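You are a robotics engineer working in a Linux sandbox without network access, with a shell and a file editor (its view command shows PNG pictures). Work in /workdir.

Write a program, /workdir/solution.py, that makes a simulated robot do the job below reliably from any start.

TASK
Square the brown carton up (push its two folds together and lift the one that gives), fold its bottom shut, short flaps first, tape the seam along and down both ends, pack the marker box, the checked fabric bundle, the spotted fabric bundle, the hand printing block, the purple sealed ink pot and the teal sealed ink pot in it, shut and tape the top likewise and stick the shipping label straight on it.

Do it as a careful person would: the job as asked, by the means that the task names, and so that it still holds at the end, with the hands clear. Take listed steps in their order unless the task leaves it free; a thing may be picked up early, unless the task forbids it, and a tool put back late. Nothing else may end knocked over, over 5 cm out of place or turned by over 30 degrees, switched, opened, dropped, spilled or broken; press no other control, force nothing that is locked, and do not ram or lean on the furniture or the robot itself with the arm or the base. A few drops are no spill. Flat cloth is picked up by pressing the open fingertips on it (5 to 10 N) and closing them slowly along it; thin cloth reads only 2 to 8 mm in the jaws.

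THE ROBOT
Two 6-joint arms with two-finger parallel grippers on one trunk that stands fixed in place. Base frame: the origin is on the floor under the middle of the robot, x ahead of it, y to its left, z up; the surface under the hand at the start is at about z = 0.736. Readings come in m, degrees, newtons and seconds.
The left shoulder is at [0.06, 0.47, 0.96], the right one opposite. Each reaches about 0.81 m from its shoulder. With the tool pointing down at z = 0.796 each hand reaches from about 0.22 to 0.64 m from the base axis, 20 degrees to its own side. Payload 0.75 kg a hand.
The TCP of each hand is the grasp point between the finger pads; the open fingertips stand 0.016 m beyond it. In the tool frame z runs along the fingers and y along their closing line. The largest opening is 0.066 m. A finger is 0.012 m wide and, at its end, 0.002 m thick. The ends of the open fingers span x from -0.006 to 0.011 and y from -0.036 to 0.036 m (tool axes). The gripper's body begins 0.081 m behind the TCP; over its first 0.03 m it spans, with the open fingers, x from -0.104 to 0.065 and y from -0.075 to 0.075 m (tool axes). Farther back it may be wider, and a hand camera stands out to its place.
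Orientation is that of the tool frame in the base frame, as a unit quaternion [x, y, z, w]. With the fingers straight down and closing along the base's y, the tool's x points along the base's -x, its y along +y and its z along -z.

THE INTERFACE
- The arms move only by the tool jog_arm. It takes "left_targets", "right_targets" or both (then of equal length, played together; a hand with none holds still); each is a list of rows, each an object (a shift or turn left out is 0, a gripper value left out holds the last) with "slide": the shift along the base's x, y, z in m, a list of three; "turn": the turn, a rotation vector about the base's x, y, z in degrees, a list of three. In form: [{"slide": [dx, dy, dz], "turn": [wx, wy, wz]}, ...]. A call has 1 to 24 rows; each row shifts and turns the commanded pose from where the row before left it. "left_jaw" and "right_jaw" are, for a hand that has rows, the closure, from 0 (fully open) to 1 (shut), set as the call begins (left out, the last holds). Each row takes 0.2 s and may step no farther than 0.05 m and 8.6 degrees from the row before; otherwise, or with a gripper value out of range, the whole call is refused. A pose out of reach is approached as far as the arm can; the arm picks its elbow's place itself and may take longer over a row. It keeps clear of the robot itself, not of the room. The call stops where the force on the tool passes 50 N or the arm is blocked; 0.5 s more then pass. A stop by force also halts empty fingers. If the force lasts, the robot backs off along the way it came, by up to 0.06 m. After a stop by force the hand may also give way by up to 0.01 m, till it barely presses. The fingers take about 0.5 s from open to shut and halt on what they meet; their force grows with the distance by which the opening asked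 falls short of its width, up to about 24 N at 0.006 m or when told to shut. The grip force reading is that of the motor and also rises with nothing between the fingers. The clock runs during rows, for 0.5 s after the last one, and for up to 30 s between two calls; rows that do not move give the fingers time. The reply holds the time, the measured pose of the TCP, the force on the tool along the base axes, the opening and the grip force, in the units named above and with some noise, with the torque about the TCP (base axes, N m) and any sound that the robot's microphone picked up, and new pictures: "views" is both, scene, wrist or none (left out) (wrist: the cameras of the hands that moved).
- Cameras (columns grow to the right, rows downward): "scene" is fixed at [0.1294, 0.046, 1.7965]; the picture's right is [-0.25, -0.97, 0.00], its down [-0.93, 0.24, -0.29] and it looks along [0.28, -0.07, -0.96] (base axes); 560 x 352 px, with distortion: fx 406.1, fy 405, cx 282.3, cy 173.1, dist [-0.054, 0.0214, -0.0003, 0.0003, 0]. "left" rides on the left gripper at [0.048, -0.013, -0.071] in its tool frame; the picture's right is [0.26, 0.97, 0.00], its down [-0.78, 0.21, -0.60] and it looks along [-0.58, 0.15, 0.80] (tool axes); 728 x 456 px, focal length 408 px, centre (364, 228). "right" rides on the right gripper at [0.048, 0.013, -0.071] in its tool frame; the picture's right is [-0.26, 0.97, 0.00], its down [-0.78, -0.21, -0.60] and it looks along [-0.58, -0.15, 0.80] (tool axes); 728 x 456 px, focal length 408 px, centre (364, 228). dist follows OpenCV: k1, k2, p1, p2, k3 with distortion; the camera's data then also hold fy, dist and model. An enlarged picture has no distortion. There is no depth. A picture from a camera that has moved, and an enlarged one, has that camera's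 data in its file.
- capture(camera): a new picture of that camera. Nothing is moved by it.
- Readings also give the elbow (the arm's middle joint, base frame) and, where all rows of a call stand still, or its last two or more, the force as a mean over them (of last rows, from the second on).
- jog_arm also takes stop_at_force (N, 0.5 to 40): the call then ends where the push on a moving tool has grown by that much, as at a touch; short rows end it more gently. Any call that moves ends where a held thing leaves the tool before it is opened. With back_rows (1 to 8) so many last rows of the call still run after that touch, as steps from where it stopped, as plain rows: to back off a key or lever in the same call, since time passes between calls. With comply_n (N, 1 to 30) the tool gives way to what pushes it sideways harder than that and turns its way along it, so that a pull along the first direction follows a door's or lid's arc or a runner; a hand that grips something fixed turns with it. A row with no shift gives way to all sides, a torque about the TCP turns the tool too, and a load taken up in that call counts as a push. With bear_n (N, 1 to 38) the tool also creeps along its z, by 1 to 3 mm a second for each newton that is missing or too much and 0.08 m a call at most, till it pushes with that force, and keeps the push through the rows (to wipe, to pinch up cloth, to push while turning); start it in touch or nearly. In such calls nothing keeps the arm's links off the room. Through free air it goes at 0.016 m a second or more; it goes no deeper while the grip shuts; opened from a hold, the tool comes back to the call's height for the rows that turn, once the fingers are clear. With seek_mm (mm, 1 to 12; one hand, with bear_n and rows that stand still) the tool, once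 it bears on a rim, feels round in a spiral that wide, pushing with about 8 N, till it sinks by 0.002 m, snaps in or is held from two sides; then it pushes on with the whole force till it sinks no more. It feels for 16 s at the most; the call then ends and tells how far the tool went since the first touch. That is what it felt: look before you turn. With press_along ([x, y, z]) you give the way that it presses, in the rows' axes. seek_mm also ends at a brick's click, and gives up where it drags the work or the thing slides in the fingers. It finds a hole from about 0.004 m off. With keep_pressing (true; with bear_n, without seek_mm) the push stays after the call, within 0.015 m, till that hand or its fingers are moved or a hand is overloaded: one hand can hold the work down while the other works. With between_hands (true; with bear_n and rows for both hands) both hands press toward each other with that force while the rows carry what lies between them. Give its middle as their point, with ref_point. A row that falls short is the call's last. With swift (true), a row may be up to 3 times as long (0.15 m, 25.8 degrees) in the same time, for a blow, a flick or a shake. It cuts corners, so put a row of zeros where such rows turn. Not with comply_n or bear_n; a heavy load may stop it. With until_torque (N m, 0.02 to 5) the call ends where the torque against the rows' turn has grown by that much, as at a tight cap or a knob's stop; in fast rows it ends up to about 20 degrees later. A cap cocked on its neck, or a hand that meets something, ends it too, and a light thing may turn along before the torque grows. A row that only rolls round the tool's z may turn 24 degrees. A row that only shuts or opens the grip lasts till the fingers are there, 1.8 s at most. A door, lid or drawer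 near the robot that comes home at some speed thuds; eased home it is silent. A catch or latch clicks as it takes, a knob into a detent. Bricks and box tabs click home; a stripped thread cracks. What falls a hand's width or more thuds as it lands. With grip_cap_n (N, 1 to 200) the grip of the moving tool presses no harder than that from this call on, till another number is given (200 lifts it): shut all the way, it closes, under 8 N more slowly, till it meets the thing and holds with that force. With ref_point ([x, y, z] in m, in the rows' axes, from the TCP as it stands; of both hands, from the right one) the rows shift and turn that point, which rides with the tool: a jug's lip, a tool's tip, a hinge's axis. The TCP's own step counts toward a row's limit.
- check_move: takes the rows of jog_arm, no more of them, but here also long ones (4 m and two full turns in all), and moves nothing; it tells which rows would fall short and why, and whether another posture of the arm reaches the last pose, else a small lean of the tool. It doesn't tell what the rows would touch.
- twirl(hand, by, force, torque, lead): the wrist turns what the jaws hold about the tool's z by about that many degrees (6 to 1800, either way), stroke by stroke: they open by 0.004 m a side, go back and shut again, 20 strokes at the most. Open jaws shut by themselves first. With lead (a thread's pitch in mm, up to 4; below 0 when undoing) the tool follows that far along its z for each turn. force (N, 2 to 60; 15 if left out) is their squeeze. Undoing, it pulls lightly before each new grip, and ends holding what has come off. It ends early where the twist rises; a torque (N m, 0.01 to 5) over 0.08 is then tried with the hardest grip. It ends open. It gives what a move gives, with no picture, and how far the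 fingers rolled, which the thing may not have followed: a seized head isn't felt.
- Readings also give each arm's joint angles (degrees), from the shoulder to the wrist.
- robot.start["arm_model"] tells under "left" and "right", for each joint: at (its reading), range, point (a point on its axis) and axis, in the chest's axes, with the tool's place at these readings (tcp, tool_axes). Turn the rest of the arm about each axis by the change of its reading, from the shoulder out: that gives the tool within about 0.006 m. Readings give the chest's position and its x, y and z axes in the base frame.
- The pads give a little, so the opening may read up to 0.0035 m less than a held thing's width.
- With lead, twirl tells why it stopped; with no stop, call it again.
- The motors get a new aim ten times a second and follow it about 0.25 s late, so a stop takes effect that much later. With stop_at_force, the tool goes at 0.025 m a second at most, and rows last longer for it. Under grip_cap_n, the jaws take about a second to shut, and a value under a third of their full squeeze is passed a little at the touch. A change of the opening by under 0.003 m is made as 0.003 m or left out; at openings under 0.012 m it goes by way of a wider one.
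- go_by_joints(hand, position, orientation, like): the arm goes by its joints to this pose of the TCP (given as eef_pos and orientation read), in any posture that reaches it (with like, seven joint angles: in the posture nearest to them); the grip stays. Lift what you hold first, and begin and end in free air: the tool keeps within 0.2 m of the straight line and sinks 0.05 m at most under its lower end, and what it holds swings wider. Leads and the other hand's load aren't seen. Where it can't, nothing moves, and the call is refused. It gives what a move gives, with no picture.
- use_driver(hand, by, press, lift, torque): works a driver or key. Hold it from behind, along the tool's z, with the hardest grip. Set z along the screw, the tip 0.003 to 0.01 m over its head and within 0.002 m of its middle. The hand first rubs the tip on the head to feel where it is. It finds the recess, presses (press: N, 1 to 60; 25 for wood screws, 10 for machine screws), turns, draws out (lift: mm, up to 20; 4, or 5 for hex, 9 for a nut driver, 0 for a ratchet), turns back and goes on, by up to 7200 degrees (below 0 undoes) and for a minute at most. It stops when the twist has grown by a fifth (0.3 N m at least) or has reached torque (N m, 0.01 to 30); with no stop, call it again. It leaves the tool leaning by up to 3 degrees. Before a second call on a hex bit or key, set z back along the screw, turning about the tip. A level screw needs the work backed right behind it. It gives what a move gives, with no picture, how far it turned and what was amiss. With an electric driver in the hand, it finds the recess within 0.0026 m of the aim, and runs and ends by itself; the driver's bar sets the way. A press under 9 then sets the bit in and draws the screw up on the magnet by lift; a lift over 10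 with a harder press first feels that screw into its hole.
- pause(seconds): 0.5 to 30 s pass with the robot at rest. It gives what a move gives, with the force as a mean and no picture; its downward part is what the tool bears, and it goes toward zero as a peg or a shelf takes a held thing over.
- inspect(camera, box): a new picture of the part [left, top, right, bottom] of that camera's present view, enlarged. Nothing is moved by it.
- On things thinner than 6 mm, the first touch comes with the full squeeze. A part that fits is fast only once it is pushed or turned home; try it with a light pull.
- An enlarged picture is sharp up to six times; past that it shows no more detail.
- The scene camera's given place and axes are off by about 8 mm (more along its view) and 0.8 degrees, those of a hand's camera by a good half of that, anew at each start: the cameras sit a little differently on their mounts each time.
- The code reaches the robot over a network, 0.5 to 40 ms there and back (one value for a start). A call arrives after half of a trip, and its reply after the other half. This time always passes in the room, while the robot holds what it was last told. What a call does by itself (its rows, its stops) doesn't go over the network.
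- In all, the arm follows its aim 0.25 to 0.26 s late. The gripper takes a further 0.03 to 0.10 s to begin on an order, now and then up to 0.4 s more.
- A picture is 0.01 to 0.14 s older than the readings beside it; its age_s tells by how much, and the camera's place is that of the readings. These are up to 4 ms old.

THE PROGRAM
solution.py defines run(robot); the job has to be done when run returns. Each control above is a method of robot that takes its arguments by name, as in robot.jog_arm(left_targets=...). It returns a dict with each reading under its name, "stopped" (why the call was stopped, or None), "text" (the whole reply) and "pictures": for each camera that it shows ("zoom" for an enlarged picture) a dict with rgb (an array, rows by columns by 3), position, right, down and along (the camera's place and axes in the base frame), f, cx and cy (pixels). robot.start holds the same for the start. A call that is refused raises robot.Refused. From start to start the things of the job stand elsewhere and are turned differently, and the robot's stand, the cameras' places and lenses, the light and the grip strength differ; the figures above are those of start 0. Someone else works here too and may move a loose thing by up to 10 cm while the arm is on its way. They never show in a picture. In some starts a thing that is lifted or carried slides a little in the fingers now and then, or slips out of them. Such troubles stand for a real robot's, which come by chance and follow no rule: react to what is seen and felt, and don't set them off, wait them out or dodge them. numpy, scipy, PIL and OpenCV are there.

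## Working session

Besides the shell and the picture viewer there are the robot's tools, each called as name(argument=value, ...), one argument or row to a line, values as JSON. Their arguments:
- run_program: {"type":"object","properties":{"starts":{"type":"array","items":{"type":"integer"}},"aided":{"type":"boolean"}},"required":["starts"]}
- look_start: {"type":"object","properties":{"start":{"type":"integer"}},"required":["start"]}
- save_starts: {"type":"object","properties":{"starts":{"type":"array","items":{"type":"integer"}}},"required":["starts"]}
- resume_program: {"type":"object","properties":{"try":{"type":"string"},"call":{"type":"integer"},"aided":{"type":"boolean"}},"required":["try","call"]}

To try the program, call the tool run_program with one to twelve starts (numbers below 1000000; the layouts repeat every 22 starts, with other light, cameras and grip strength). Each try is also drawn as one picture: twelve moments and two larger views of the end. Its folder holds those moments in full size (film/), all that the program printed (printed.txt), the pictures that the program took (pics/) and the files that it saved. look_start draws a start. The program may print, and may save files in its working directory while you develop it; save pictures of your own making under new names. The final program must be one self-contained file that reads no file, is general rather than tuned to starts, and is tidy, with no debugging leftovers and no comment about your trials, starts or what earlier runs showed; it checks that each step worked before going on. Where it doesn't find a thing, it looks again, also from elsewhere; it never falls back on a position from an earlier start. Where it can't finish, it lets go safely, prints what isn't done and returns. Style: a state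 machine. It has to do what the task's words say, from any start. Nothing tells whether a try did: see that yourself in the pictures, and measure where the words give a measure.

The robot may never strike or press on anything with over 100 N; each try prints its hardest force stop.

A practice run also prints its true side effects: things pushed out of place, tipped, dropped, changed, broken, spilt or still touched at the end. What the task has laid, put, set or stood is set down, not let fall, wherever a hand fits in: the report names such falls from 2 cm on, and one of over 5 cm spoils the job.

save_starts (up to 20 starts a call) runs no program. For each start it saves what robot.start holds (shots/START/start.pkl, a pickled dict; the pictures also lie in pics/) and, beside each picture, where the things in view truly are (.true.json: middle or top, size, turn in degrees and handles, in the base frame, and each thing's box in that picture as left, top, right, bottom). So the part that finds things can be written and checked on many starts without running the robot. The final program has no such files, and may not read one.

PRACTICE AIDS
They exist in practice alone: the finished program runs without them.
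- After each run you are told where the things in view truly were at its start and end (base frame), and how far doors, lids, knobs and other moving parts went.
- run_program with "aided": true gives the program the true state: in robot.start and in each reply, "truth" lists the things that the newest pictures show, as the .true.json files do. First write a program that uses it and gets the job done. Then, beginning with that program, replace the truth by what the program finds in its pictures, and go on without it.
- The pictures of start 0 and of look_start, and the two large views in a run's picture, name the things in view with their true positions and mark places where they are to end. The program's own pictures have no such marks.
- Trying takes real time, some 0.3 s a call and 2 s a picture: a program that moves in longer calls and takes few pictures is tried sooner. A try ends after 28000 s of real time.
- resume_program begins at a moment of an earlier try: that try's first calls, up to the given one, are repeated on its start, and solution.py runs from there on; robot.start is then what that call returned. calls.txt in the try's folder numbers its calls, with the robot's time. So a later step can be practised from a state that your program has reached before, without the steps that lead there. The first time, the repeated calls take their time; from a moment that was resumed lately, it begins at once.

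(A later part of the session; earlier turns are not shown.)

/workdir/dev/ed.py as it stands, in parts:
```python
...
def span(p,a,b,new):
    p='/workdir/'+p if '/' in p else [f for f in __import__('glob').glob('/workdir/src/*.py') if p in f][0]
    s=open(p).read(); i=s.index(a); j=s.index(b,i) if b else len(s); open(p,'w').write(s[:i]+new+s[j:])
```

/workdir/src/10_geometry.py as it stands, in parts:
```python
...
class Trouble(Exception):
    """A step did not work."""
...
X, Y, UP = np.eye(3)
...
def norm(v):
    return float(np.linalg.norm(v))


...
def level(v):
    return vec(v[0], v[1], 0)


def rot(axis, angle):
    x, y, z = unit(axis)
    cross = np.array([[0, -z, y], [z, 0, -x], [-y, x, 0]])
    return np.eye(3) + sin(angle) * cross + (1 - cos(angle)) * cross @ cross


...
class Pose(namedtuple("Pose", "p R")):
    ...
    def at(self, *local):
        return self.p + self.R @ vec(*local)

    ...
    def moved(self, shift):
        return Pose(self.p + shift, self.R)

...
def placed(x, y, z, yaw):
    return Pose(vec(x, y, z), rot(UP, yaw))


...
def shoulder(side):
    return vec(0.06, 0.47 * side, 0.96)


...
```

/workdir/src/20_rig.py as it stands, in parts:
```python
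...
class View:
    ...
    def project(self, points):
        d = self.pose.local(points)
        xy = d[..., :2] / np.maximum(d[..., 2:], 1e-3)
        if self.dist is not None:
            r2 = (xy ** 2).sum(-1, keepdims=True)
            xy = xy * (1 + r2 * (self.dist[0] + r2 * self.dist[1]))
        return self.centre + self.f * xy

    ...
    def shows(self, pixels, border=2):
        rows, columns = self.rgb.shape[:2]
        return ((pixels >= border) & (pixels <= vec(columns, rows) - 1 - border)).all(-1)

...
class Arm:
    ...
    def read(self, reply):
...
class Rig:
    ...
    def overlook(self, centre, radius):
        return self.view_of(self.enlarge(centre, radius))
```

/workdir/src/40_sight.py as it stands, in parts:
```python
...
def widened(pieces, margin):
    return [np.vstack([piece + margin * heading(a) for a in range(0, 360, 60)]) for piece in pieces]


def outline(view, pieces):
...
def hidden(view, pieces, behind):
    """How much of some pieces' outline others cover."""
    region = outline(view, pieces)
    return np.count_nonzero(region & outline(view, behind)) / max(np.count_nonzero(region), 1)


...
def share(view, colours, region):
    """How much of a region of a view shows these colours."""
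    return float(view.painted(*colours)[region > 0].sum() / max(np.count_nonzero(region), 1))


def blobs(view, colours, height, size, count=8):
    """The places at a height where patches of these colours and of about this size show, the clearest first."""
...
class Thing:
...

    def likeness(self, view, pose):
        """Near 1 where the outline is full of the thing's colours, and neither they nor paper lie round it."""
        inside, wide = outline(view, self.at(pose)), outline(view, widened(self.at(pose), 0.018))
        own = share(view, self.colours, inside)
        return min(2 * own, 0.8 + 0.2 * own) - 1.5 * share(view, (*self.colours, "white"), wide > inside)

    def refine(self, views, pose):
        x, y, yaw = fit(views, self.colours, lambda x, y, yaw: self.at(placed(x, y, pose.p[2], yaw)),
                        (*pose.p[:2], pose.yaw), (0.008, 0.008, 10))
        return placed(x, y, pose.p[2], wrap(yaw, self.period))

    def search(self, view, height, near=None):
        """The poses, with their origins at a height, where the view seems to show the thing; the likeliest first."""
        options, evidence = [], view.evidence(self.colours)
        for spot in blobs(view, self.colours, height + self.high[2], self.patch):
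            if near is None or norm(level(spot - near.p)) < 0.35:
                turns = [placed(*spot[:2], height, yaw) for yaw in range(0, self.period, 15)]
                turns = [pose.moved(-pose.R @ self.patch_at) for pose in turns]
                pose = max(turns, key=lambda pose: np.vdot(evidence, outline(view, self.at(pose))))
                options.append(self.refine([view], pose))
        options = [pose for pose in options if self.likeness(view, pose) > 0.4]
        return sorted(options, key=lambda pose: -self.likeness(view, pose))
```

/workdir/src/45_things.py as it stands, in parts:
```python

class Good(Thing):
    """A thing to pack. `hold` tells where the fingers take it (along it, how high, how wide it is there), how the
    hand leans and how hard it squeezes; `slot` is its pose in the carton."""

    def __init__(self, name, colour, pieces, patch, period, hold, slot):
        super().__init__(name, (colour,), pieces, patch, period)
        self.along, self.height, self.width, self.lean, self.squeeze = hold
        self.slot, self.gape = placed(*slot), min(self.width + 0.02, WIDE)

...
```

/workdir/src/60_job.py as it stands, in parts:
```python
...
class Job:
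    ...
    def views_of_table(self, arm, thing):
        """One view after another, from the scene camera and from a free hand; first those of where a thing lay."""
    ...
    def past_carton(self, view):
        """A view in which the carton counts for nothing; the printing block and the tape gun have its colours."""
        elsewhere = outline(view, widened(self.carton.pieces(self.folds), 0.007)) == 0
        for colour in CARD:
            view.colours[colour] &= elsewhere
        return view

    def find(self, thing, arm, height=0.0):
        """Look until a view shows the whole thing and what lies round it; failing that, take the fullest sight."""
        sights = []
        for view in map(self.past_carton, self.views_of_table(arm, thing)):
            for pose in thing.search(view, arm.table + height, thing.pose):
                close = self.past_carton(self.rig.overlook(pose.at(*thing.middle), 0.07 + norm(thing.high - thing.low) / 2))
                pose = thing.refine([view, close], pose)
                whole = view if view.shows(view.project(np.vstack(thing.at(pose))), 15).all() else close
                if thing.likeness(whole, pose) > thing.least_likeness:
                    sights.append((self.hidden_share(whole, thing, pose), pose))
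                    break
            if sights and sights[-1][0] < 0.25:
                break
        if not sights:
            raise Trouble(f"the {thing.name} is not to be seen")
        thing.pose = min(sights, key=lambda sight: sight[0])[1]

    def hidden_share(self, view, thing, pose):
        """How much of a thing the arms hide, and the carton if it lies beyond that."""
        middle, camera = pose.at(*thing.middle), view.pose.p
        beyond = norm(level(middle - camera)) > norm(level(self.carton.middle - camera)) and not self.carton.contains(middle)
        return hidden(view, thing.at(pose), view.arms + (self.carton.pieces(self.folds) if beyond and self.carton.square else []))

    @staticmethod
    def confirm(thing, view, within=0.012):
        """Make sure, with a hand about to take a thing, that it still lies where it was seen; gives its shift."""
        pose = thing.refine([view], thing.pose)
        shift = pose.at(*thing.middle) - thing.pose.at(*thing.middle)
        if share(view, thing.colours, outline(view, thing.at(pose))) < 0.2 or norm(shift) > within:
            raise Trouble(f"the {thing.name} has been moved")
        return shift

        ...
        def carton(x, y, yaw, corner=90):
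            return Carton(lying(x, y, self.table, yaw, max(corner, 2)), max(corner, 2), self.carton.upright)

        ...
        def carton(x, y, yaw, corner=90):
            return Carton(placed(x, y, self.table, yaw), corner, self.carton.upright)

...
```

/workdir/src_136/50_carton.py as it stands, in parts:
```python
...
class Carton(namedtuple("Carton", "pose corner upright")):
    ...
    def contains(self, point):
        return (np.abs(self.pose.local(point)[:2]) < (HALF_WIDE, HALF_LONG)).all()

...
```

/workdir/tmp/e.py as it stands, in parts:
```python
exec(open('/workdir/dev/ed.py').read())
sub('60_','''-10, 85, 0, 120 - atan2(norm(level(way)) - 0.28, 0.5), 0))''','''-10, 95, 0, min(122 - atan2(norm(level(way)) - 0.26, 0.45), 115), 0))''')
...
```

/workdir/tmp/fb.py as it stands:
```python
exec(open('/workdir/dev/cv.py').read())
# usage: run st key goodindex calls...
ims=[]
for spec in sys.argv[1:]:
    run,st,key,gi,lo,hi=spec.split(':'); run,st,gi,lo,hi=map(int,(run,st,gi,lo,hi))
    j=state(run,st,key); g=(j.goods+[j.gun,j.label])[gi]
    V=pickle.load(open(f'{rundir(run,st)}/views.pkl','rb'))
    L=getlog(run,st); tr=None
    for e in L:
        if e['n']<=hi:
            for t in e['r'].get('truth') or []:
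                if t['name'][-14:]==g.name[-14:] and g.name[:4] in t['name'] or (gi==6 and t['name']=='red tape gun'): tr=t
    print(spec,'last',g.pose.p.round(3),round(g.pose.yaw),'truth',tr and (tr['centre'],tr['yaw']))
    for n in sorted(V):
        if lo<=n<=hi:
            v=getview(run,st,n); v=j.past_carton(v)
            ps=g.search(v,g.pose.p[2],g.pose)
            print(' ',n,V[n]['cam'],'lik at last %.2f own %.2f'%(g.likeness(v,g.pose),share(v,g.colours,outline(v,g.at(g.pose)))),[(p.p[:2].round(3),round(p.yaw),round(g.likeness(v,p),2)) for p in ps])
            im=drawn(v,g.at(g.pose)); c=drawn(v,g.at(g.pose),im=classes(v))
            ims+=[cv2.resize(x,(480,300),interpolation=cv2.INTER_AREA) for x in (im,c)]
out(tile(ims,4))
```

```bash
cd /workdir && sed -n '/# ---- taping/,/# ---- turning the carton over/p' src/60_job.py
```

```text
    # ---- taping

    def take_gun(self):
        self.pick_up_gun()
        return self.tape_near_end

    def tidy_gun(self):
        """Put a gun back that has slipped from the fingers when the seam was taped."""
        self.pick_up_gun()
        self.put_down_gun()
        return self.review_flaps

    def pick_up_gun(self):
        rig, right = self.rig, self.right
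        self.gun_dropped = False
        self.find(self.gun, right, GUN_HEIGHT)
        grip = self.gun.pose.then(GUN_GRIP)

        def merit(option):
            turn, bend = option
            hand = grip.swung(grip.p, UP, turn)
            postures = [posture(-1, hand.moved(height * UP), bend) for height in (0, 0.05)]
            room = min(clearance(hand.points([RAIL, -HAND * UP]), [np.vstack(self.carton.pieces(SHUT_FLAPS))]) - 0.075,
                       clearance(hand.points(hand_points(0.045)), map(self.label.pose.points, FEEDER)))
            return min(6, 400 * room, *(min(ease(q), 110 - abs(q[3] - 30)) for q in postures)) - 0.3 * abs(turn)

        turn, bend = max(itertools.product(range(-12, 13, 2), (1, -1)), key=merit)
        grip = grip.swung(grip.p, UP, turn)
        over = posture(-1, grip.moved(0.05 * UP), bend)
        rig.swing({right: raised(-1, over, 0.15)}, jaws={right: 0.045})
        rig.swing({right: over})
        rig.settle(right)
        self.confirm(gun_from_near(self.gun.pose), rig.look(right), 0.017)
        rig.move({right: grip.moved(0.022 * UP)}, speed=0.05)
        rig.move({right: grip}, speed=0.012)
        rig.grip({right: SHUT})
        self.check_gun()
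        if self.gun_rest is None:
            self.gun_rest = over
        rig.move({right: grip.moved(0.05 * UP)}, speed=0.05)
        if rig.look(right).painted("red").mean() < 0.15:  # Held deep enough, the handle fills much of the picture.
            rig.move({right: grip.moved(0.03 * UP)}, speed=0.015)
            raise Trouble("the tape gun slides in the fingers")
        self.gun_in_hand = gun_held()
        rig.swing({right: raised(-1, over, 0.2, LOADED_REACH)}, speed=0.12)

    def see_gun_in_hand(self):
        """Show the gun to the left hand. A roller that is pressed on askew twists the gun out of the fingers."""
        rig, right = self.rig, self.right
        rig.swing({right: posture(-1, self.gun_hand(-0.17, 0.025, 0).moved(0.03 * self.carton.pose.R[:, 0]))}, speed=0.1)
        self.check_gun()

        def tape(*slip):
            return [right.pose.then(gun_held(*slip)).points(piece) for piece in GUN_TAPE]

        slip = fit([rig.look(self.left)], ("tape",), tape, (0, 0, 0), (4, 0.004, 0.008), stiffness=30, doubt=0.1)
        self.gun_in_hand = gun_held(*slip)

    def check_gun(self):
        if abs(self.right.opening - HANDLE) > 0.004:
            raise Trouble("the tape gun is not held by its handle")

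    def gun_hand(self, *station):
        return self.carton.lid.then(gun_taping(*station)).then(self.gun_in_hand.inverse())

    def move_gun(self, *stations, push=(0, 0, 0), speed=0.05):
        """While the gun presses on an end, the left hand bears against it, or the carton would slide."""
        left, right = self.left, self.right
        right.push_point, right.push = self.gun_in_hand.p, self.carton.pose.R @ vec(*push)
        left.push = -BEARING * UP - 0.6 * level(right.push) - 0.6 * abs(push[1]) * UP
        self.rig.move({right: [self.gun_hand(*station) for station in stations], left: [left.goal] * len(stations)}, speed=speed)

    def lay_tape(self, stretch, start, end, toward, force):
        """Set the roller on the carton and roll it to another station, listening for the tape to run off.
        On a wall the gun yields in the fingers; if the tape is silent there, the gun is pressed harder and harder."""
        rig, right = self.rig, self.right
        way, rips = vec(0, *np.subtract(end, start)[:2]), []
        last = round(norm(way) / 0.01)
        for index, station in enumerate(np.linspace(start, end, last + 1)):
            if index == 0 or right.lag() @ self.carton.pose.R @ unit(way) > 0.014:
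                self.move_gun(station - 0.009 * vec(*toward[1:], 0))
                rig.settle(right, within=0.002, gain=0.7)
            self.move_gun(station, push=force * (toward + 0.2 * unit(way) * (index > 0)), speed=0.03)
            due = toward[1] and index in (0, last) and not any(rips[1:])
            while due and not rig.sounds["rip"] and force < 9 and right.opening < HANDLE + 0.002:
                force += 1
                self.move_gun(station, push=force * toward)
            rips.append(rig.sounds.pop("rip", 0))
            self.rips[stretch] += rips[-1]
            self.check_gun()
        if self.rips[stretch] < norm(way) / 0.035:
            raise Trouble(f"the tape did not run onto the {stretch}")

    def tape_near_end(self):
        self.see_gun_in_hand()
        self.rig.sounds.clear()
        wall = -HALF_LONG - BOARD - ROLLER
        self.move_gun((wall - 0.016, 0, -5))
        self.lay_tape("near end", (wall, -0.042, -5), (wall, -0.009, -5), Y, 5)
        self.move_gun((wall - 0.002, 0.02, -5))
        return self.tape_seam

    def tape_seam(self):
        """Tape half of the seam, which then holds the flaps, and the rest with the left hand out of the way."""
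        rig, left, lid = self.rig, self.left, self.carton.lid
        self.lay_tape("near half", (-0.108, ROLLER, -7), (0.01, ROLLER, -7), -UP, 6)
        left.relax()
        self.lid_held = False
        aside = lid.then(touching(vec(0.058, 0.03, 0), UP, pitched(heading(-150), 42)))
        rig.move({left: left.goal.moved(0.01 * UP)}, speed=0.03)
        rig.move({left: [left.goal.moved(lid.R @ vec(0.01, 0.05, 0.04)), aside.moved(0.015 * UP)]}, jaws={left: SHUT})
        rig.move({left: aside}, speed=0.04)
        self.press_lid(left)
        self.move_gun((0.01, 0.04, -7))
        self.flip_wrist(self.gun_hand(0.01, 0.04, 14))
        self.lay_tape("far half", (0.015, ROLLER, 14), (0.114, ROLLER, 14), -UP, 6)
        return self.tape_far_end

    def flip_wrist(self, goal):
        """Bend the right wrist the other way while the roller stays put; its joints cannot roll the whole seam."""
        right, roller = self.right, self.gun_in_hand.p
        start, end = right.goal_q, posture(-1, goal, -1)
        roll = (start[3] + start[5] + end[3] + end[5]) / 2
        bends = start[3:], (start[3], 8, roll - start[3]), (start[3], -8, roll - start[3]), (end[3], -8, roll - end[3]), end[3:]
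        wrists = np.vstack([np.linspace(*bends[:2], 8), np.linspace(*bends[2:4], 20), np.linspace(*bends[3:], 8)])
        track = [np.r_[optimize.least_squares(lambda q: tool_pose(-1, np.r_[q, wrist]).at(*roller) - goal.at(*roller),
                                              start[:3]).x, wrist] for wrist in wrists]
        self.rig.play({right: track[:8]})
        self.rig.go_by_joints(right, track[8])
        self.rig.play({right: track[8:]})
        self.rig.settle(right)

    def tape_far_end(self):
        wall = HALF_LONG + BOARD + ROLLER
        self.move_gun((0.11, 0.02, 14), (wall + 0.004, 0.02, 25), (wall + 0.004, 0, 52))
        self.lay_tape("far end", (wall, -0.015, 55), (wall, -0.041, 55), -Y, 5)
        self.move_gun((wall, -0.038, 38), push=-2 * Y)
        self.move_gun((wall + 0.015, -0.04, 30), (wall + 0.015, 0.03, 25))
        self.move_gun((0.08, 0.1, 14), speed=0.1)
        return self.put_gun_back

    def put_gun_back(self):
        rig, left = self.rig, self.left
        left.relax()
        rig.move({left: [left.goal.moved(0.01 * UP), left.goal.moved(self.carton.pose.R @ vec(0, 0.05, 0.08))]}, speed=0.08)
        rig.park(left)
        self.put_down_gun()
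        return self.check_tape

    def put_down_gun(self):
        """If the right hand holds the gun, lift it clear of the carton and lay it where it lay."""
        rig, right, over = self.rig, self.right, self.gun_rest
        self.gun_dropped |= bool(self.gun_in_hand) and not right.holds
        if self.gun_in_hand and right.holds:
            right.relax()
            gun = self.carton.lid.inverse().then(right.goal).then(self.gun_in_hand)
            x, y, z = gun.p
            if math.hypot(x, y) < 0.2 and z < 0.05:
                y, lean = y + math.copysign(0.015, y) * (z < 0.005), min(-math.degrees(math.asin(gun.R[1, 0])), 25)
                rig.move({right: [self.gun_hand(y, height, lean) for height in (z, 0.05)]}, speed=0.05)
            rig.swing({right: raised(-1, over, 0.2, LOADED_REACH)}, speed=0.12)
            rig.swing({right: over}, speed=0.12)
            rig.settle(right)
            rig.move({right: right.goal.moved(-0.026 * UP)}, speed=0.04)
            self.gun_in_hand = None
            rig.move({right: right.goal.moved(-0.019 * UP)}, speed=0.012)
            rig.grip({right: 0.045})
            rig.move({right: right.goal.moved(0.05 * UP)}, speed=0.08)
            rig.swing({right: raised(-1, over, 0.15)})
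            rig.park(right)
        self.gun_in_hand = None

    def check_tape(self):
        """Look at the seam from above, and at both ends with the hands."""
        rig, view = self.rig, self.see_carton(SHUT_FLAPS)
        if tape_contrast(view, self.carton.lid, SEAM).min() < 0.05:
            raise Trouble("the tape does not cover the seam")
        rig.swing({arm: posture(arm.side, self.carton.before_end(arm.side)) for arm in rig.arms}, jaws=dict.fromkeys(rig.arms, WIDE))
        ends = [tape_contrast(rig.look(arm), self.carton.end(arm.side), (0.014, 0.03)) for arm in rig.arms]
        rig.park(*rig.arms)
        if np.min(ends) < 0.03:
            raise Trouble("the tape does not go down both ends")
        self.end_stage()
        return self.take_label if self.carton.upright else self.turn_straight

    # ---- turning the carton over
```

```bash
cd /workdir && sed -i 's/(gi==6 and/(gi==-2 and/' tmp/fb.py && python3 tmp/fb.py 144:52:review_flaps:-2:227:232 144:1037:review_flaps:-2:244:249 144:1090:review_flaps1:-2:738:749 144:1095:review_flaps:-2:697:698 144:52:review_flaps2:-2:365:372
```

```text
144:52:review_flaps:-2:227:232 last [ 0.475 -0.156  0.774] 151 truth ([0.501, -0.276, 0.772], 10.0)
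  227 zoom lik at last 0.00 own 0.00 []
  228 zoom lik at last 0.00 own 0.00 []
  230 right lik at last 0.85 own 0.67 [(array([ 0.475, -0.156]), 151, 0.85), (array([ 0.527, -0.379]), -65, 0.82)]
  232 zoom lik at last 0.00 own 0.00 []
144:1037:review_flaps:-2:244:249 last [ 0.54  -0.153  0.77 ] 144 truth ([0.558, -0.278, 0.77], 8.0)
  244 zoom lik at last 0.84 own 0.43 [(array([ 0.566, -0.382]), -73, 0.85)]
  245 zoom lik at last 0.85 own 0.43 [(array([ 0.567, -0.383]), -72, 0.85)]
  247 right lik at last 0.84 own 0.72 [(array([ 0.527, -0.16 ]), 151, 0.86), (array([ 0.473, -0.251]), -155, 0.76)]
  249 zoom lik at last 0.84 own 0.43 [(array([ 0.567, -0.383]), -72, 0.87)]
144:1090:review_flaps1:-2:738:749 last [ 0.488 -0.196  0.764] 133 truth ([0.486, -0.316, 0.764], -4.0)
  738 zoom lik at last 0.49 own 0.25 [(array([ 0.616, -0.391]), -7, 0.48)]
  739 zoom lik at last 0.49 own 0.25 [(array([ 0.613, -0.4  ]), -11, 0.47)]
  741 right lik at last 0.82 own 0.69 [(array([ 0.487, -0.196]), 134, 0.83), (array([ 0.486, -0.428]), -76, 0.81)]
  743 zoom lik at last 0.49 own 0.25 [(array([ 0.616, -0.389]), -7, 0.48)]
  749 right lik at last 0.24 own 0.24 [(array([ 0.664, -0.44 ]), 1, 0.44)]
144:1095:review_flaps:-2:697:698 last [ 0.644 -0.405  0.762] 24 truth ([0.487, -0.4, 0.763], -12.0)
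  697 zoom lik at last 0.81 own 0.66 [(array([ 0.644, -0.407]), 23, 0.82)]
  698 zoom lik at last 0.81 own 0.65 [(array([ 0.616, -0.476]), -11, 0.91)]
144:52:review_flaps2:-2:365:372 last [ 0.531 -0.378  0.774] -68 truth ([0.509, -0.275, 0.772], 8.0)
  365 zoom lik at last 0.00 own 0.00 [(array([ 1.009, -0.377]), 67, 0.44)]
  366 zoom lik at last 0.00 own 0.00 []
  367 zoom lik at last 0.00 own 0.00 []
  369 right lik at last 0.83 own 0.55 [(array([ 0.531, -0.378]), -68, 0.83), (array([ 0.488, -0.154]), 148, 0.83)]
  371 zoom lik at last 0.00 own 0.00 []
```

View /workdir/tmp/m.png

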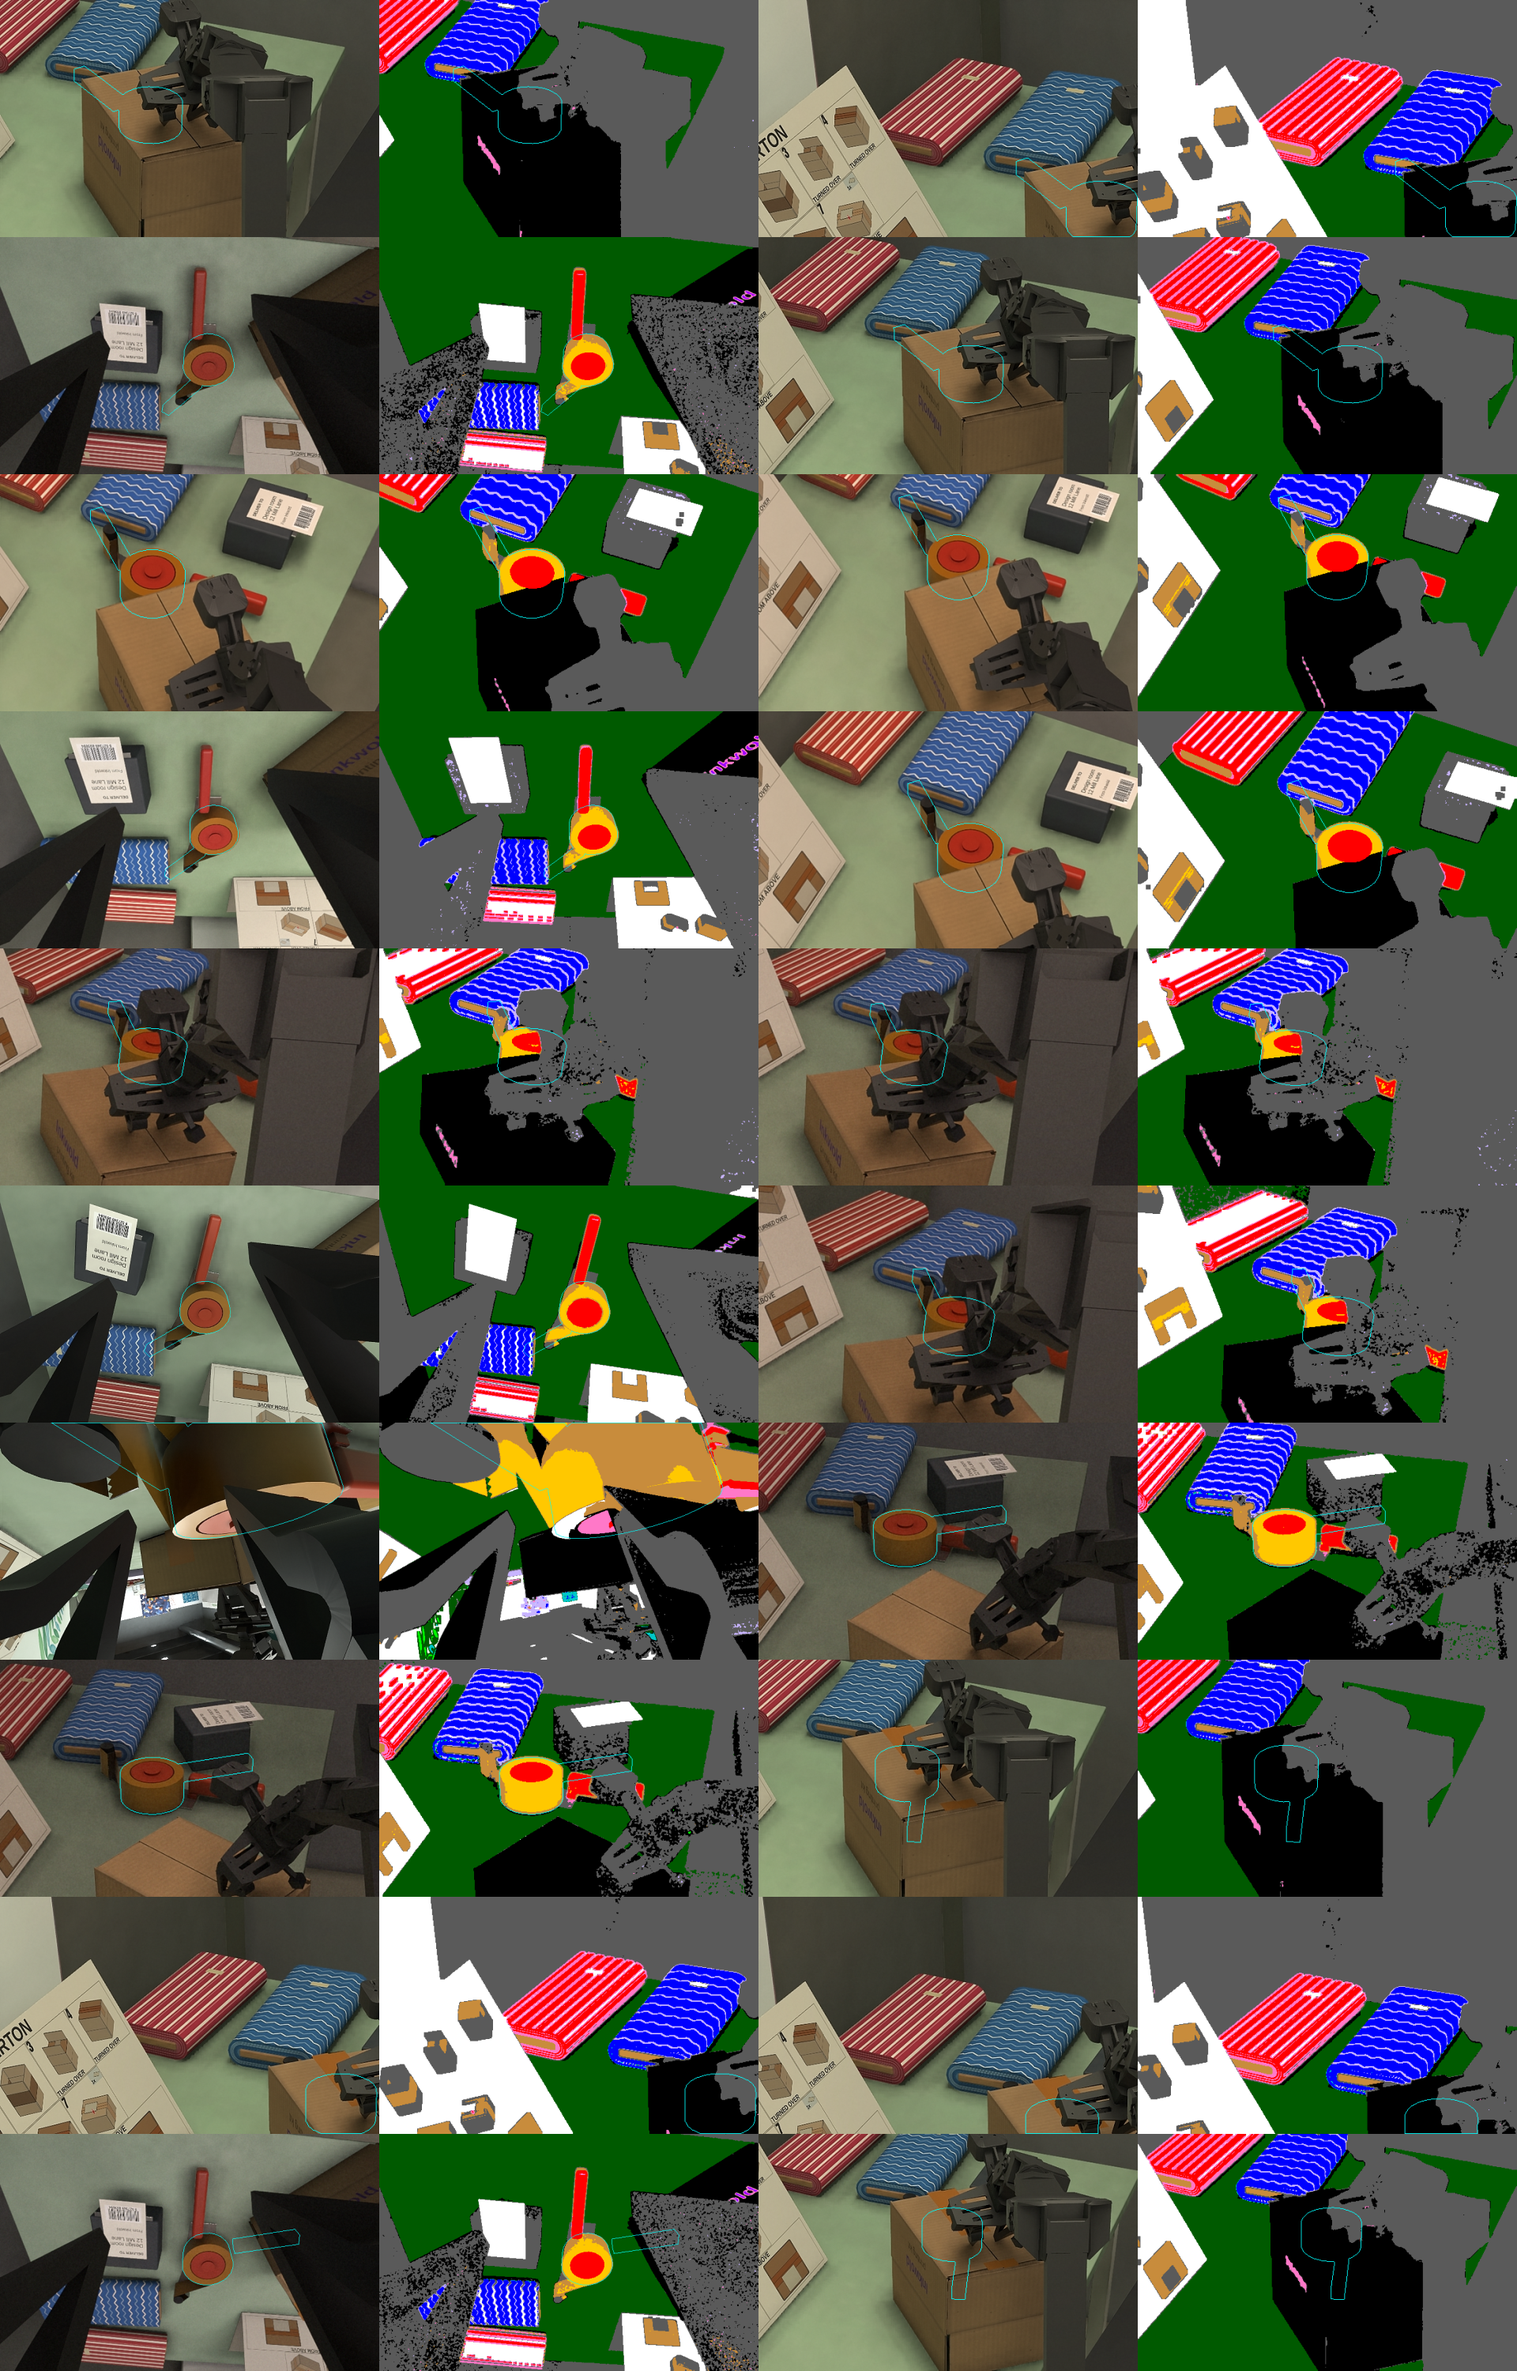

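```bash
cd /workdir && cp -r src src_144 && cat dev/ed.py && cat > tmp/e1.py <<'EOF'
exec(open('/workdir/dev/ed.py').read())
span('40','    def likeness(self','    def refine(self','''    def likeness(self, view, pose):
        """Near 1 where each piece is full of the thing's colours, and neither they nor paper lie round the whole."""
        pieces = self.at(pose)
        own = min(share(view, self.colours, outline(view, [piece])) for piece in pieces)
        around = outline(view, widened(pieces, 0.018)) > outline(view, pieces)
        return min(2 * own, 0.8 + 0.2 * own) - 1.5 * share(view, (*self.colours, "white"), around)

''')
span('40','    def search(self','class Good','''    def match(self, view, spot):
        """The pose that fits a view best with the thing's patch of colour about at a spot."""
        evidence, pose = view.evidence(self.colours), None
        for shifts in ((-0.3, 0, 0.3), (0,)):
            options = [placed(*spot, yaw).moved(rot(UP, yaw) @ (shift * self.patch * X - self.patch_at))
                       for yaw in range(0, self.period, 10) for shift in shifts]
            pose = self.refine([view], max(options, key=lambda option: np.vdot(evidence, outline(view, self.at(option)))))
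            spot = pose.at(*self.patch_at)
        return pose

    def search(self, view, height, near, within):
        """The poses near a place, with their origins at a height, where the view seems to show the thing; the likeliest first."""
        spots = level(blobs(view, self.colours, height + self.high[2], self.patch)) + height * UP
        options = [self.match(view, spot) for spot in spots if norm(level(spot - near)) < within]
        options = [pose for pose in options if self.likeness(view, pose) > 0.4]
        return sorted(options, key=lambda pose: -self.likeness(view, pose))


''')
span('60','    def find(self','    @staticmethod','''    def find(self, thing, arm, height=0.0):
        """Look until a view clearly shows the whole thing and what lies round it; failing that, take the best sight."""
        sights, region = [], (thing.pose.at(*thing.patch_at), 0.35) if thing.pose else (shoulder(arm.side), 0.78)
        for view in map(self.past_carton, self.views_of_table(arm, thing)):
            for pose in thing.search(view, arm.table + height, *region):
                close = self.past_carton(self.rig.overlook(pose.at(*thing.middle), 0.07 + norm(thing.high - thing.low) / 2))
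                pose = thing.refine([view, close], pose)
                whole = view if view.shows(view.project(np.vstack(thing.at(pose))), 15).all() else close
                likeness, unseen = thing.likeness(whole, pose), self.hidden_share(whole, thing, pose)
                if likeness > max(thing.least_likeness, 0.7) and unseen < 0.25:
                    thing.pose = pose
                    return
                if likeness > thing.least_likeness:
                    sights.append((likeness - 0.3 * unseen, pose))
        if not sights:
            raise Trouble(f"the {thing.name} is not to be seen")
        thing.pose = max(sights, key=lambda sight: sight[0])[1]

    def hidden_share(self, view, thing, pose):
        """How much of a thing's least visible piece the arms hide, and the carton if the thing lies beyond that."""
        middle, camera = pose.at(*thing.middle), view.pose.p
        beyond = norm(level(middle - camera)) > norm(level(self.carton.middle - camera)) and not self.carton.contains(middle)
        screens = view.arms + (self.carton.pieces(self.folds) if beyond and self.carton.square else [])
        return max(hidden(view, [piece], screens) for piece in thing.at(pose))

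''')
EOF
python3 tmp/e1.py; grep -n "def level" -A3 src/10_geometry.py; grep -n "search(\|likeness(\|\.find(" src/*.py
```

```text
def sub(p,a,b,count=1):
    p='/workdir/'+p if '/' in p else [f for f in __import__('glob').glob('/workdir/src/*.py') if p in f][0]
    s=open(p).read(); assert a in s,('missing',a[:70]); assert count!=1 or s.count(a)==1,('many',a[:70]); open(p,'w').write(s.replace(a,b))
def span(p,a,b,new):
    p='/workdir/'+p if '/' in p else [f for f in __import__('glob').glob('/workdir/src/*.py') if p in f][0]
    s=open(p).read(); i=s.index(a); j=s.index(b,i) if b else len(s); open(p,'w').write(s[:i]+new+s[j:])
60:def level(v):
61-    return vec(v[0], v[1], 0)
62-
63-
src/40_sight.py:116:    def likeness(self, view, pose):
src/40_sight.py:128:    def search(self, view, height, near=None):
src/40_sight.py:137:        options = [pose for pose in options if self.likeness(view, pose) > 0.4]
src/40_sight.py:138:        return sorted(options, key=lambda pose: -self.likeness(view, pose))
src/60_job.py:128:            for pose in thing.search(view, arm.table + height, thing.pose):
src/60_job.py:132:                if thing.likeness(whole, pose) > thing.least_likeness:
src/60_job.py:238:            self.find(thing, self.left)
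src/60_job.py:239:        self.find(self.gun, self.right, GUN_HEIGHT)
src/60_job.py:240:        self.find(self.label, self.right, LABEL_HEIGHT)
src/60_job.py:703:        self.find(self.gun, right, GUN_HEIGHT)
src/60_job.py:998:        self.find(good, left)
src/60_job.py:1032:        self.find(good, left)
src/60_job.py:1095:        self.find(self.label, right, LABEL_HEIGHT)
src/60_job.py:1182:        labels = self.label.search(self.rig.overlook(lid.p, 0.16), lid.p[2], lid)Traceback (most recent call last):
  File "/workdir/tmp/e1.py", line 10, in <module>
    span('40','    def search(self','class Good','''    def match(self, view, spot):
    ~~~~^^^^^^^^^^^^^^^^^^^^^^^^^^^^^^^^^^^^^^^^^^^^^^^^^^^^^^^^^^^^^^^^^^^^^^^^^^^^
            """The pose that fits a view best with the thing's patch of colour about at a spot."""
            ^^^^^^^^^^^^^^^^^^^^^^^^^^^^^^^^^^^^^^^^^^^^^^^^^^^^^^^^^^^^^^^^^^^^^^^^^^^^^^^^^^^^^^
    ...<15 lines>...
    
    
    ''')
    ^^^^
  File "<string>", line 6, in span
ValueError: substring not found
```

```bash
cd /workdir && sed -n '/# ---- packing/,/# ---- labelling/p' src/60_job.py
```

```text
    # ---- packing

    def let_go(self):
        rig, right = self.rig, self.right
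        rig.grip({right: 0.046})
        rig.move({right: [right.goal.moved(self.carton.pose.R @ shift) for shift in (vec(0, -0.035, 0.06), vec(-0.03, -0.1, 0.07))]}, speed=0.08)
        rig.park(right)
        return self.take_good

    def best_grip(self, good, pose, grips):
        """Of some grips on a good at a pose, the hand's pose that is easiest and keeps clear, and its merit."""
        hand, carton = hand_points(good.gape), [np.vstack(self.carton.pieces())]

        def merit(grip):
            q, points = posture(1, grip), grip.points(hand)
            if ease(q) < -20:
                return -200
            room = min(self.room(points, good), clearance(points, carton) - 0.009, 0.004)
            return min(ease(q), 3) + 1500 * room - 25 * abs(grip.R[2, 1]) - 0.01 * abs(q[5] + 40)

        best = max((pose.then(placed(0, 0, 0, turn)).then(grip) for grip in grips for turn in range(0, 360, good.period)), key=merit)
        return best, merit(best)

    def square_grip(self, good):
        """The grip with which a good can be stowed, if the hand can take it so where it lies."""
        grip = self.best_grip(good, good.pose, good.square_grips)[0]
        return grip if ease(posture(1, grip)) > -2 else None

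    @property
    def above_pick(self):
        """Higher than the carton's flaps, and a little farther from them."""
        return lifted(1, self.pick.moved(0.1 * level(shoulder(1) - self.pick.p)), 0.235)

    def grip_good(self, grip):
        rig, left, good = self.rig, self.left, self.goods[0]
        self.pick, over = grip, grip.moved(0.045 * UP)
        rig.swing({left: posture(1, self.above_pick)}, jaws={left: good.gape - 0.007 * (self.mishaps % 2)})
        rig.move({left: over})
        rig.settle(left)
        closing = level(grip.R[:, 1])
        grip = grip.moved(0.7 * closing * (closing @ self.confirm(good, self.past_carton(rig.look(left)))))
        for height in (0.028, 0.014, 0):
            rig.move({left: grip.moved(height * UP)}, speed=0.04)
            if left.lag()[2] < -0.008:
                raise Trouble(f"the fingers do not get down beside the {good.name}")
        rig.settle(left, within=0.002, tries=1)
        rig.grip({left: SHUT}, grip_cap_n=good.squeeze)

    def take_good(self):
        rig, left, good = self.rig, self.left, self.goods[0]
        self.see_carton()
        if not self.stands_at(self.standing_sites[1], 0.03, 8):
            raise Trouble("the carton has strayed from its place")
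        self.find(good, left)
        if self.carton.contains(good.pose.p):
            return self.next_good
        grip = self.square_grip(good)
        if not grip:
            return self.draw_good_near
        self.grip_good(grip)
        self.check_good()
        rig.move({left: grip.moved(0.045 * UP)}, speed=0.05)
        self.check_good()
        rig.move({left: self.above_pick}, speed=0.12)
        return self.stow_good

    def draw_good_near(self):
        """Take a good that lies too far off for a square grip any way at all, and slide it to a better place."""
        rig, left, good = self.rig, self.left, self.goods[0]
        grip, start = self.best_grip(good, good.pose, good.far_grips)[0], good.pose
        body = np.array(list(itertools.product(*np.linspace(good.low, good.high, 5).T)))
        home = bearing(shoulder(1) - start.p)

        def hand(pose):
            return pose.then(start.inverse().then(grip))

        def merit(pose):
            swept = np.vstack([start.toward(pose, done).points(body) for done in (0.5, 1)])
            room = min(self.room(swept, good), clearance(swept, [np.vstack(self.carton.pieces())]), 0.008)
            return (self.best_grip(good, pose, [good.grip()])[1] + self.best_grip(good, pose, [start.inverse().then(grip)])[1]
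                    + 1000 * room - 40 * norm(pose.p - start.p) - 0.02 * abs(wrap(pose.yaw - start.yaw)))

        shifts = [np.zeros(3)] + [length * heading(home + aside) for length in (0.025, 0.05, 0.08) for aside in (-50, 0, 50)]
        end = max((start.swung(start.p, UP, turn).moved(shift) for shift in shifts for turn in range(-45, 46, 15)), key=merit)
        self.grip_good(grip)
        rig.move({left: [hand(start.toward(end, done)).moved(0.002 * (done < 1) * UP) for done in (0, 0.33, 0.67, 1)]}, speed=0.04)
        self.withdraw(left)
        self.find(good, left)
        if not self.square_grip(good):
            raise Trouble(f"the {good.name} is still out of reach")
        return self.take_good

    def put_down_good(self):
        """If the left hand holds a good, put it back where it lay."""
        rig, left = self.rig, self.left
        if left.holds and left.opening > 0.01 and self.pick:
            if norm(left.goal.p - self.pick.p) > 0.06:
                self.rise(left)
                rig.swing({left: posture(1, self.above_pick)}, speed=0.12)
                rig.move({left: self.pick.moved(0.045 * UP)}, speed=0.12)
            place, self.pick = self.pick, None
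            rig.move({left: place}, speed=0.03)

    def review_good(self):
        self.put_down_good()
        self.withdraw(*self.rig.arms)
        self.see_carton()
        return self.take_good if self.stands_at(self.standing_sites[1], 0.022, 6) else self.brace

    def check_good(self):
        if abs(self.left.opening - self.goods[0].width + 0.002) > 0.006:
            raise Trouble(f"the {self.goods[0].name} is not in the hand")

    def stow_good(self):
        rig, left, good, carton = self.rig, self.left, self.goods[0], self.carton.pose
        hand = carton.then(good.stowed())
        inward = carton.R @ (-0.25 * good.slot.p[1] * Y)
        entry = tip_at(carton.at(0, 0.025 - good.along, 0.23), carton.R @ pitched(-Y, good.lean + 12))
        rig.swing({left: posture(1, entry)}, speed=0.12)
        self.confirm_carton()
        self.check_good()
        rig.move({left: hand.moved(inward + 0.12 * UP)}, speed=0.06)
        rig.settle(left)
        for height in (0.09, 0.07, 0.05, 0.03, 0.01):
            rig.move({left: hand.moved(inward * min(1, height / 0.1) + height * UP)}, speed=0.05)
            if height > 0.02 and left.lag()[2] < -0.01:
                raise Trouble("the hand does not go into the carton")
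        rig.move({left: hand.moved(-0.001 * UP)}, speed=0.02)
        rig.settle(left, within=0.002, tries=1)
        rig.grip({left: good.width + 0.009})
        rig.move({left: [hand.moved(inward * 0.5 + 0.05 * UP), hand.moved(inward + 0.12 * UP), entry]}, speed=0.07)
        rig.grip({left: SHUT}, grip_cap_n=good.squeeze)
        if left.opening > 0.01:
            raise Trouble(f"the {good.name} has come out again")
        rig.grip({left: WIDE}, grip_cap_n=200)
        rig.park(left)
        return self.next_good

    def next_good(self):
        self.goods.pop(0)
        self.pick = None
        self.end_stage()
        return self.take_good if self.goods else self.brace

    # ---- labelling
```

```bash
cd /workdir && python3 - <<'EOF'
s=open('tmp/e1.py').read()
i=s.index("span('40','    def likeness"); j=s.index("span('40','    def search")
s=s[:i]+s[j:]
s=s.replace("'    def search(self','class Good'","'    def search(self',None").replace("-self.likeness(view, pose))\n\n\n'''","-self.likeness(view, pose))\n'''")
s=s.replace("""        spots = level(blobs(view, self.colours, height + self.high[2], self.patch)) + height * UP
""","""        spots = blobs(view, self.colours, height + self.high[2], self.patch) - self.high[2] * UP
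""")
open('tmp/e1.py','w').write(s)
EOF
python3 tmp/e1.py; sed -n '/# ---- labelling/,$p' src/60_job.py; grep -n "def placed" -A3 src/10_geometry.py
```

```text
    # ---- labelling

    def take_label(self):
        """Pinch the end of the label that stands out from the feeder, and peel it off."""
        rig, right = self.rig, self.right
        self.slide_carton(self.taping_sites[1], slack=(0.03, 8))
        self.find(self.label, right, LABEL_HEIGHT)
        label = self.label.pose

        def before(slant, bend):
            return posture(-1, label.then(label_grip(slant).moved(-0.035 * heading(slant))), bend)

        self.slant, bend = max(itertools.product(range(55, 81, 5), (1, -1)),
                               key=lambda way: min(ease(before(*way)), 0) + 0.4 * way[0] - way[1])
        grip, near = label.then(label_grip(self.slant)), before(self.slant, bend)
        rig.swing({right: raised(-1, near, 0.2)}, jaws={right: 0.026})
        rig.swing({right: near})
        rig.settle(right)
        self.confirm(self.label, rig.overlook(label.p, 0.14), 0.004)
        rig.move({right: grip}, speed=0.04)
        rig.settle(right, tries=1)
        rig.grip({right: SHUT})
        rig.move({right: [grip.moved(label.R @ shift) for shift in (vec(-0.01, 0, 0.01), vec(-0.02, 0, 0.07))]}, speed=0.03)
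        self.see_label_in_hand()
        rig.swing({right: raised(-1, right.goal_q, 0.19)}, speed=0.12)
        return self.lay_label

    def see_label_in_hand(self):
        """The hand's pose in the frame of the label that hangs from it."""
        grip = label_grip(self.slant)
        held = self.right.pose.then(grip.inverse())
        view = self.rig.overlook(held.p, 0.12)

        def pieces(x, y, yaw):
            return [held.then(placed(x, y, 0, yaw)).points(piece) for piece in hanging_label()]

        x, y, yaw = fit([view], self.label.colours, pieces, (0, 0, 0), (0.005, 0.005, 5), doubt=0.4)
        if share(view, self.label.colours, outline(view, pieces(x, y, yaw))) < 0.5 or math.hypot(x, y) > 0.014:
            raise Trouble("the label does not hang from the fingers")
        return grip if math.hypot(x, y) < 0.004 and abs(yaw) < 3 else placed(x, y, 0, yaw).inverse().then(grip)

    @property
    def label_place(self):
        """On the front flap, along the seam; farther from the robot where the wrist needs the room."""
        place = self.carton.lid.then(placed(-0.0445, 0, 0, -90))
        lack = 0.185 - place.then(label_grip(self.slant)).at(0, 0, -HAND)[0]
        return place.moved(np.clip(lack / place.R[0, 0], 0, 0.05) * place.R[:, 0])

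    def lay_label(self):
        """Let the hanging end of the label down on the carton, then the rest."""
        rig, right, place = self.rig, self.right, self.label_place
        way = [place.then(placed(*shift, 0)) for shift in ((0.013, 0.004, 0.07), (0.01, 0.004, 0.045), (0.001, 0.002, 0.025), (-0.003, 0.002, 0.011))]
        over = posture(-1, way[0].then(label_grip(self.slant)), -1)
        rig.swing({right: raised(-1, over, 0.14)}, speed=0.15)
        rig.swing({right: over}, speed=0.1)
        rig.settle(right)
        self.confirm_carton(SHUT_FLAPS)
        grip = self.see_label_in_hand()
        rig.move({right: way[0].then(grip)}, speed=0.03)
        rig.settle(right)
        self.label_laid = True
        rig.move({right: [pose.then(grip) for pose in way[1:]]}, speed=0.025)
        return self.press_label

    def press_label(self):
        """Hold the label down while the right hand slips out, and press it on all over."""
        rig, left, right, place = self.rig, self.left, self.right, self.label_place

        def fingertips(along, height=0.0):
            return place.then(touching(vec(along, 0, height), UP, pitched(heading(-20), 43)))

        def press(along):
            left.relax()
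            rig.move({left: left.goal.moved(0.012 * UP)}, speed=0.05)
            rig.move({left: fingertips(along, 0.012)}, speed=0.08)
            left.push_point, left.push = TIP, -8 * UP
            rig.move({left: fingertips(along)}, speed=0.02)

        rig.swing({left: raised(1, posture(1, fingertips(0.01)), 0.08)}, jaws={left: 0.03})
        press(0.01)
        if norm(right.goal.p - place.p) < 0.1:
            rig.move({right: right.goal.moved(0.003 * UP)}, speed=0.01, jaws={right: 0.01})
            rig.move({right: right.goal.moved(place.R @ vec(-0.012, -0.03, 0))}, speed=0.02)
            rig.move({right: right.goal.moved(place.R @ vec(0.02, -0.03, 0.12))}, speed=0.08)
        rig.park(right)
        for along in (0.047, 0.029, -0.01, -0.029, -0.047):
            press(along)
        self.withdraw(left)
        return self.check_label

    def check_label(self):
        self.see_carton(SHUT_FLAPS)
        lid = self.carton.lid
        labels = self.label.search(self.rig.overlook(lid.p, 0.16), lid.p[2], lid)
        if not any(abs(wrap(label.yaw - lid.yaw, 90)) < 6 and norm(label.p - self.label_place.p) < 0.03 for label in labels):
            raise Trouble("the label is not straight on the carton")
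        self.end_stage()

    def review_label(self):
        right = self.right
        if self.label_laid:
            self.withdraw(self.left)
            return self.press_label
        if right.jaw == SHUT and self.mishaps % 2:
            self.rise(right, 0.3)
            self.see_carton(SHUT_FLAPS)
            return self.lay_label
        self.withdraw(*self.rig.arms)
        return self.take_label


def run(robot):
    Job(robot).run()
123:def placed(x, y, z, yaw):
124-    return Pose(vec(x, y, z), rot(UP, yaw))
125-
126-
```

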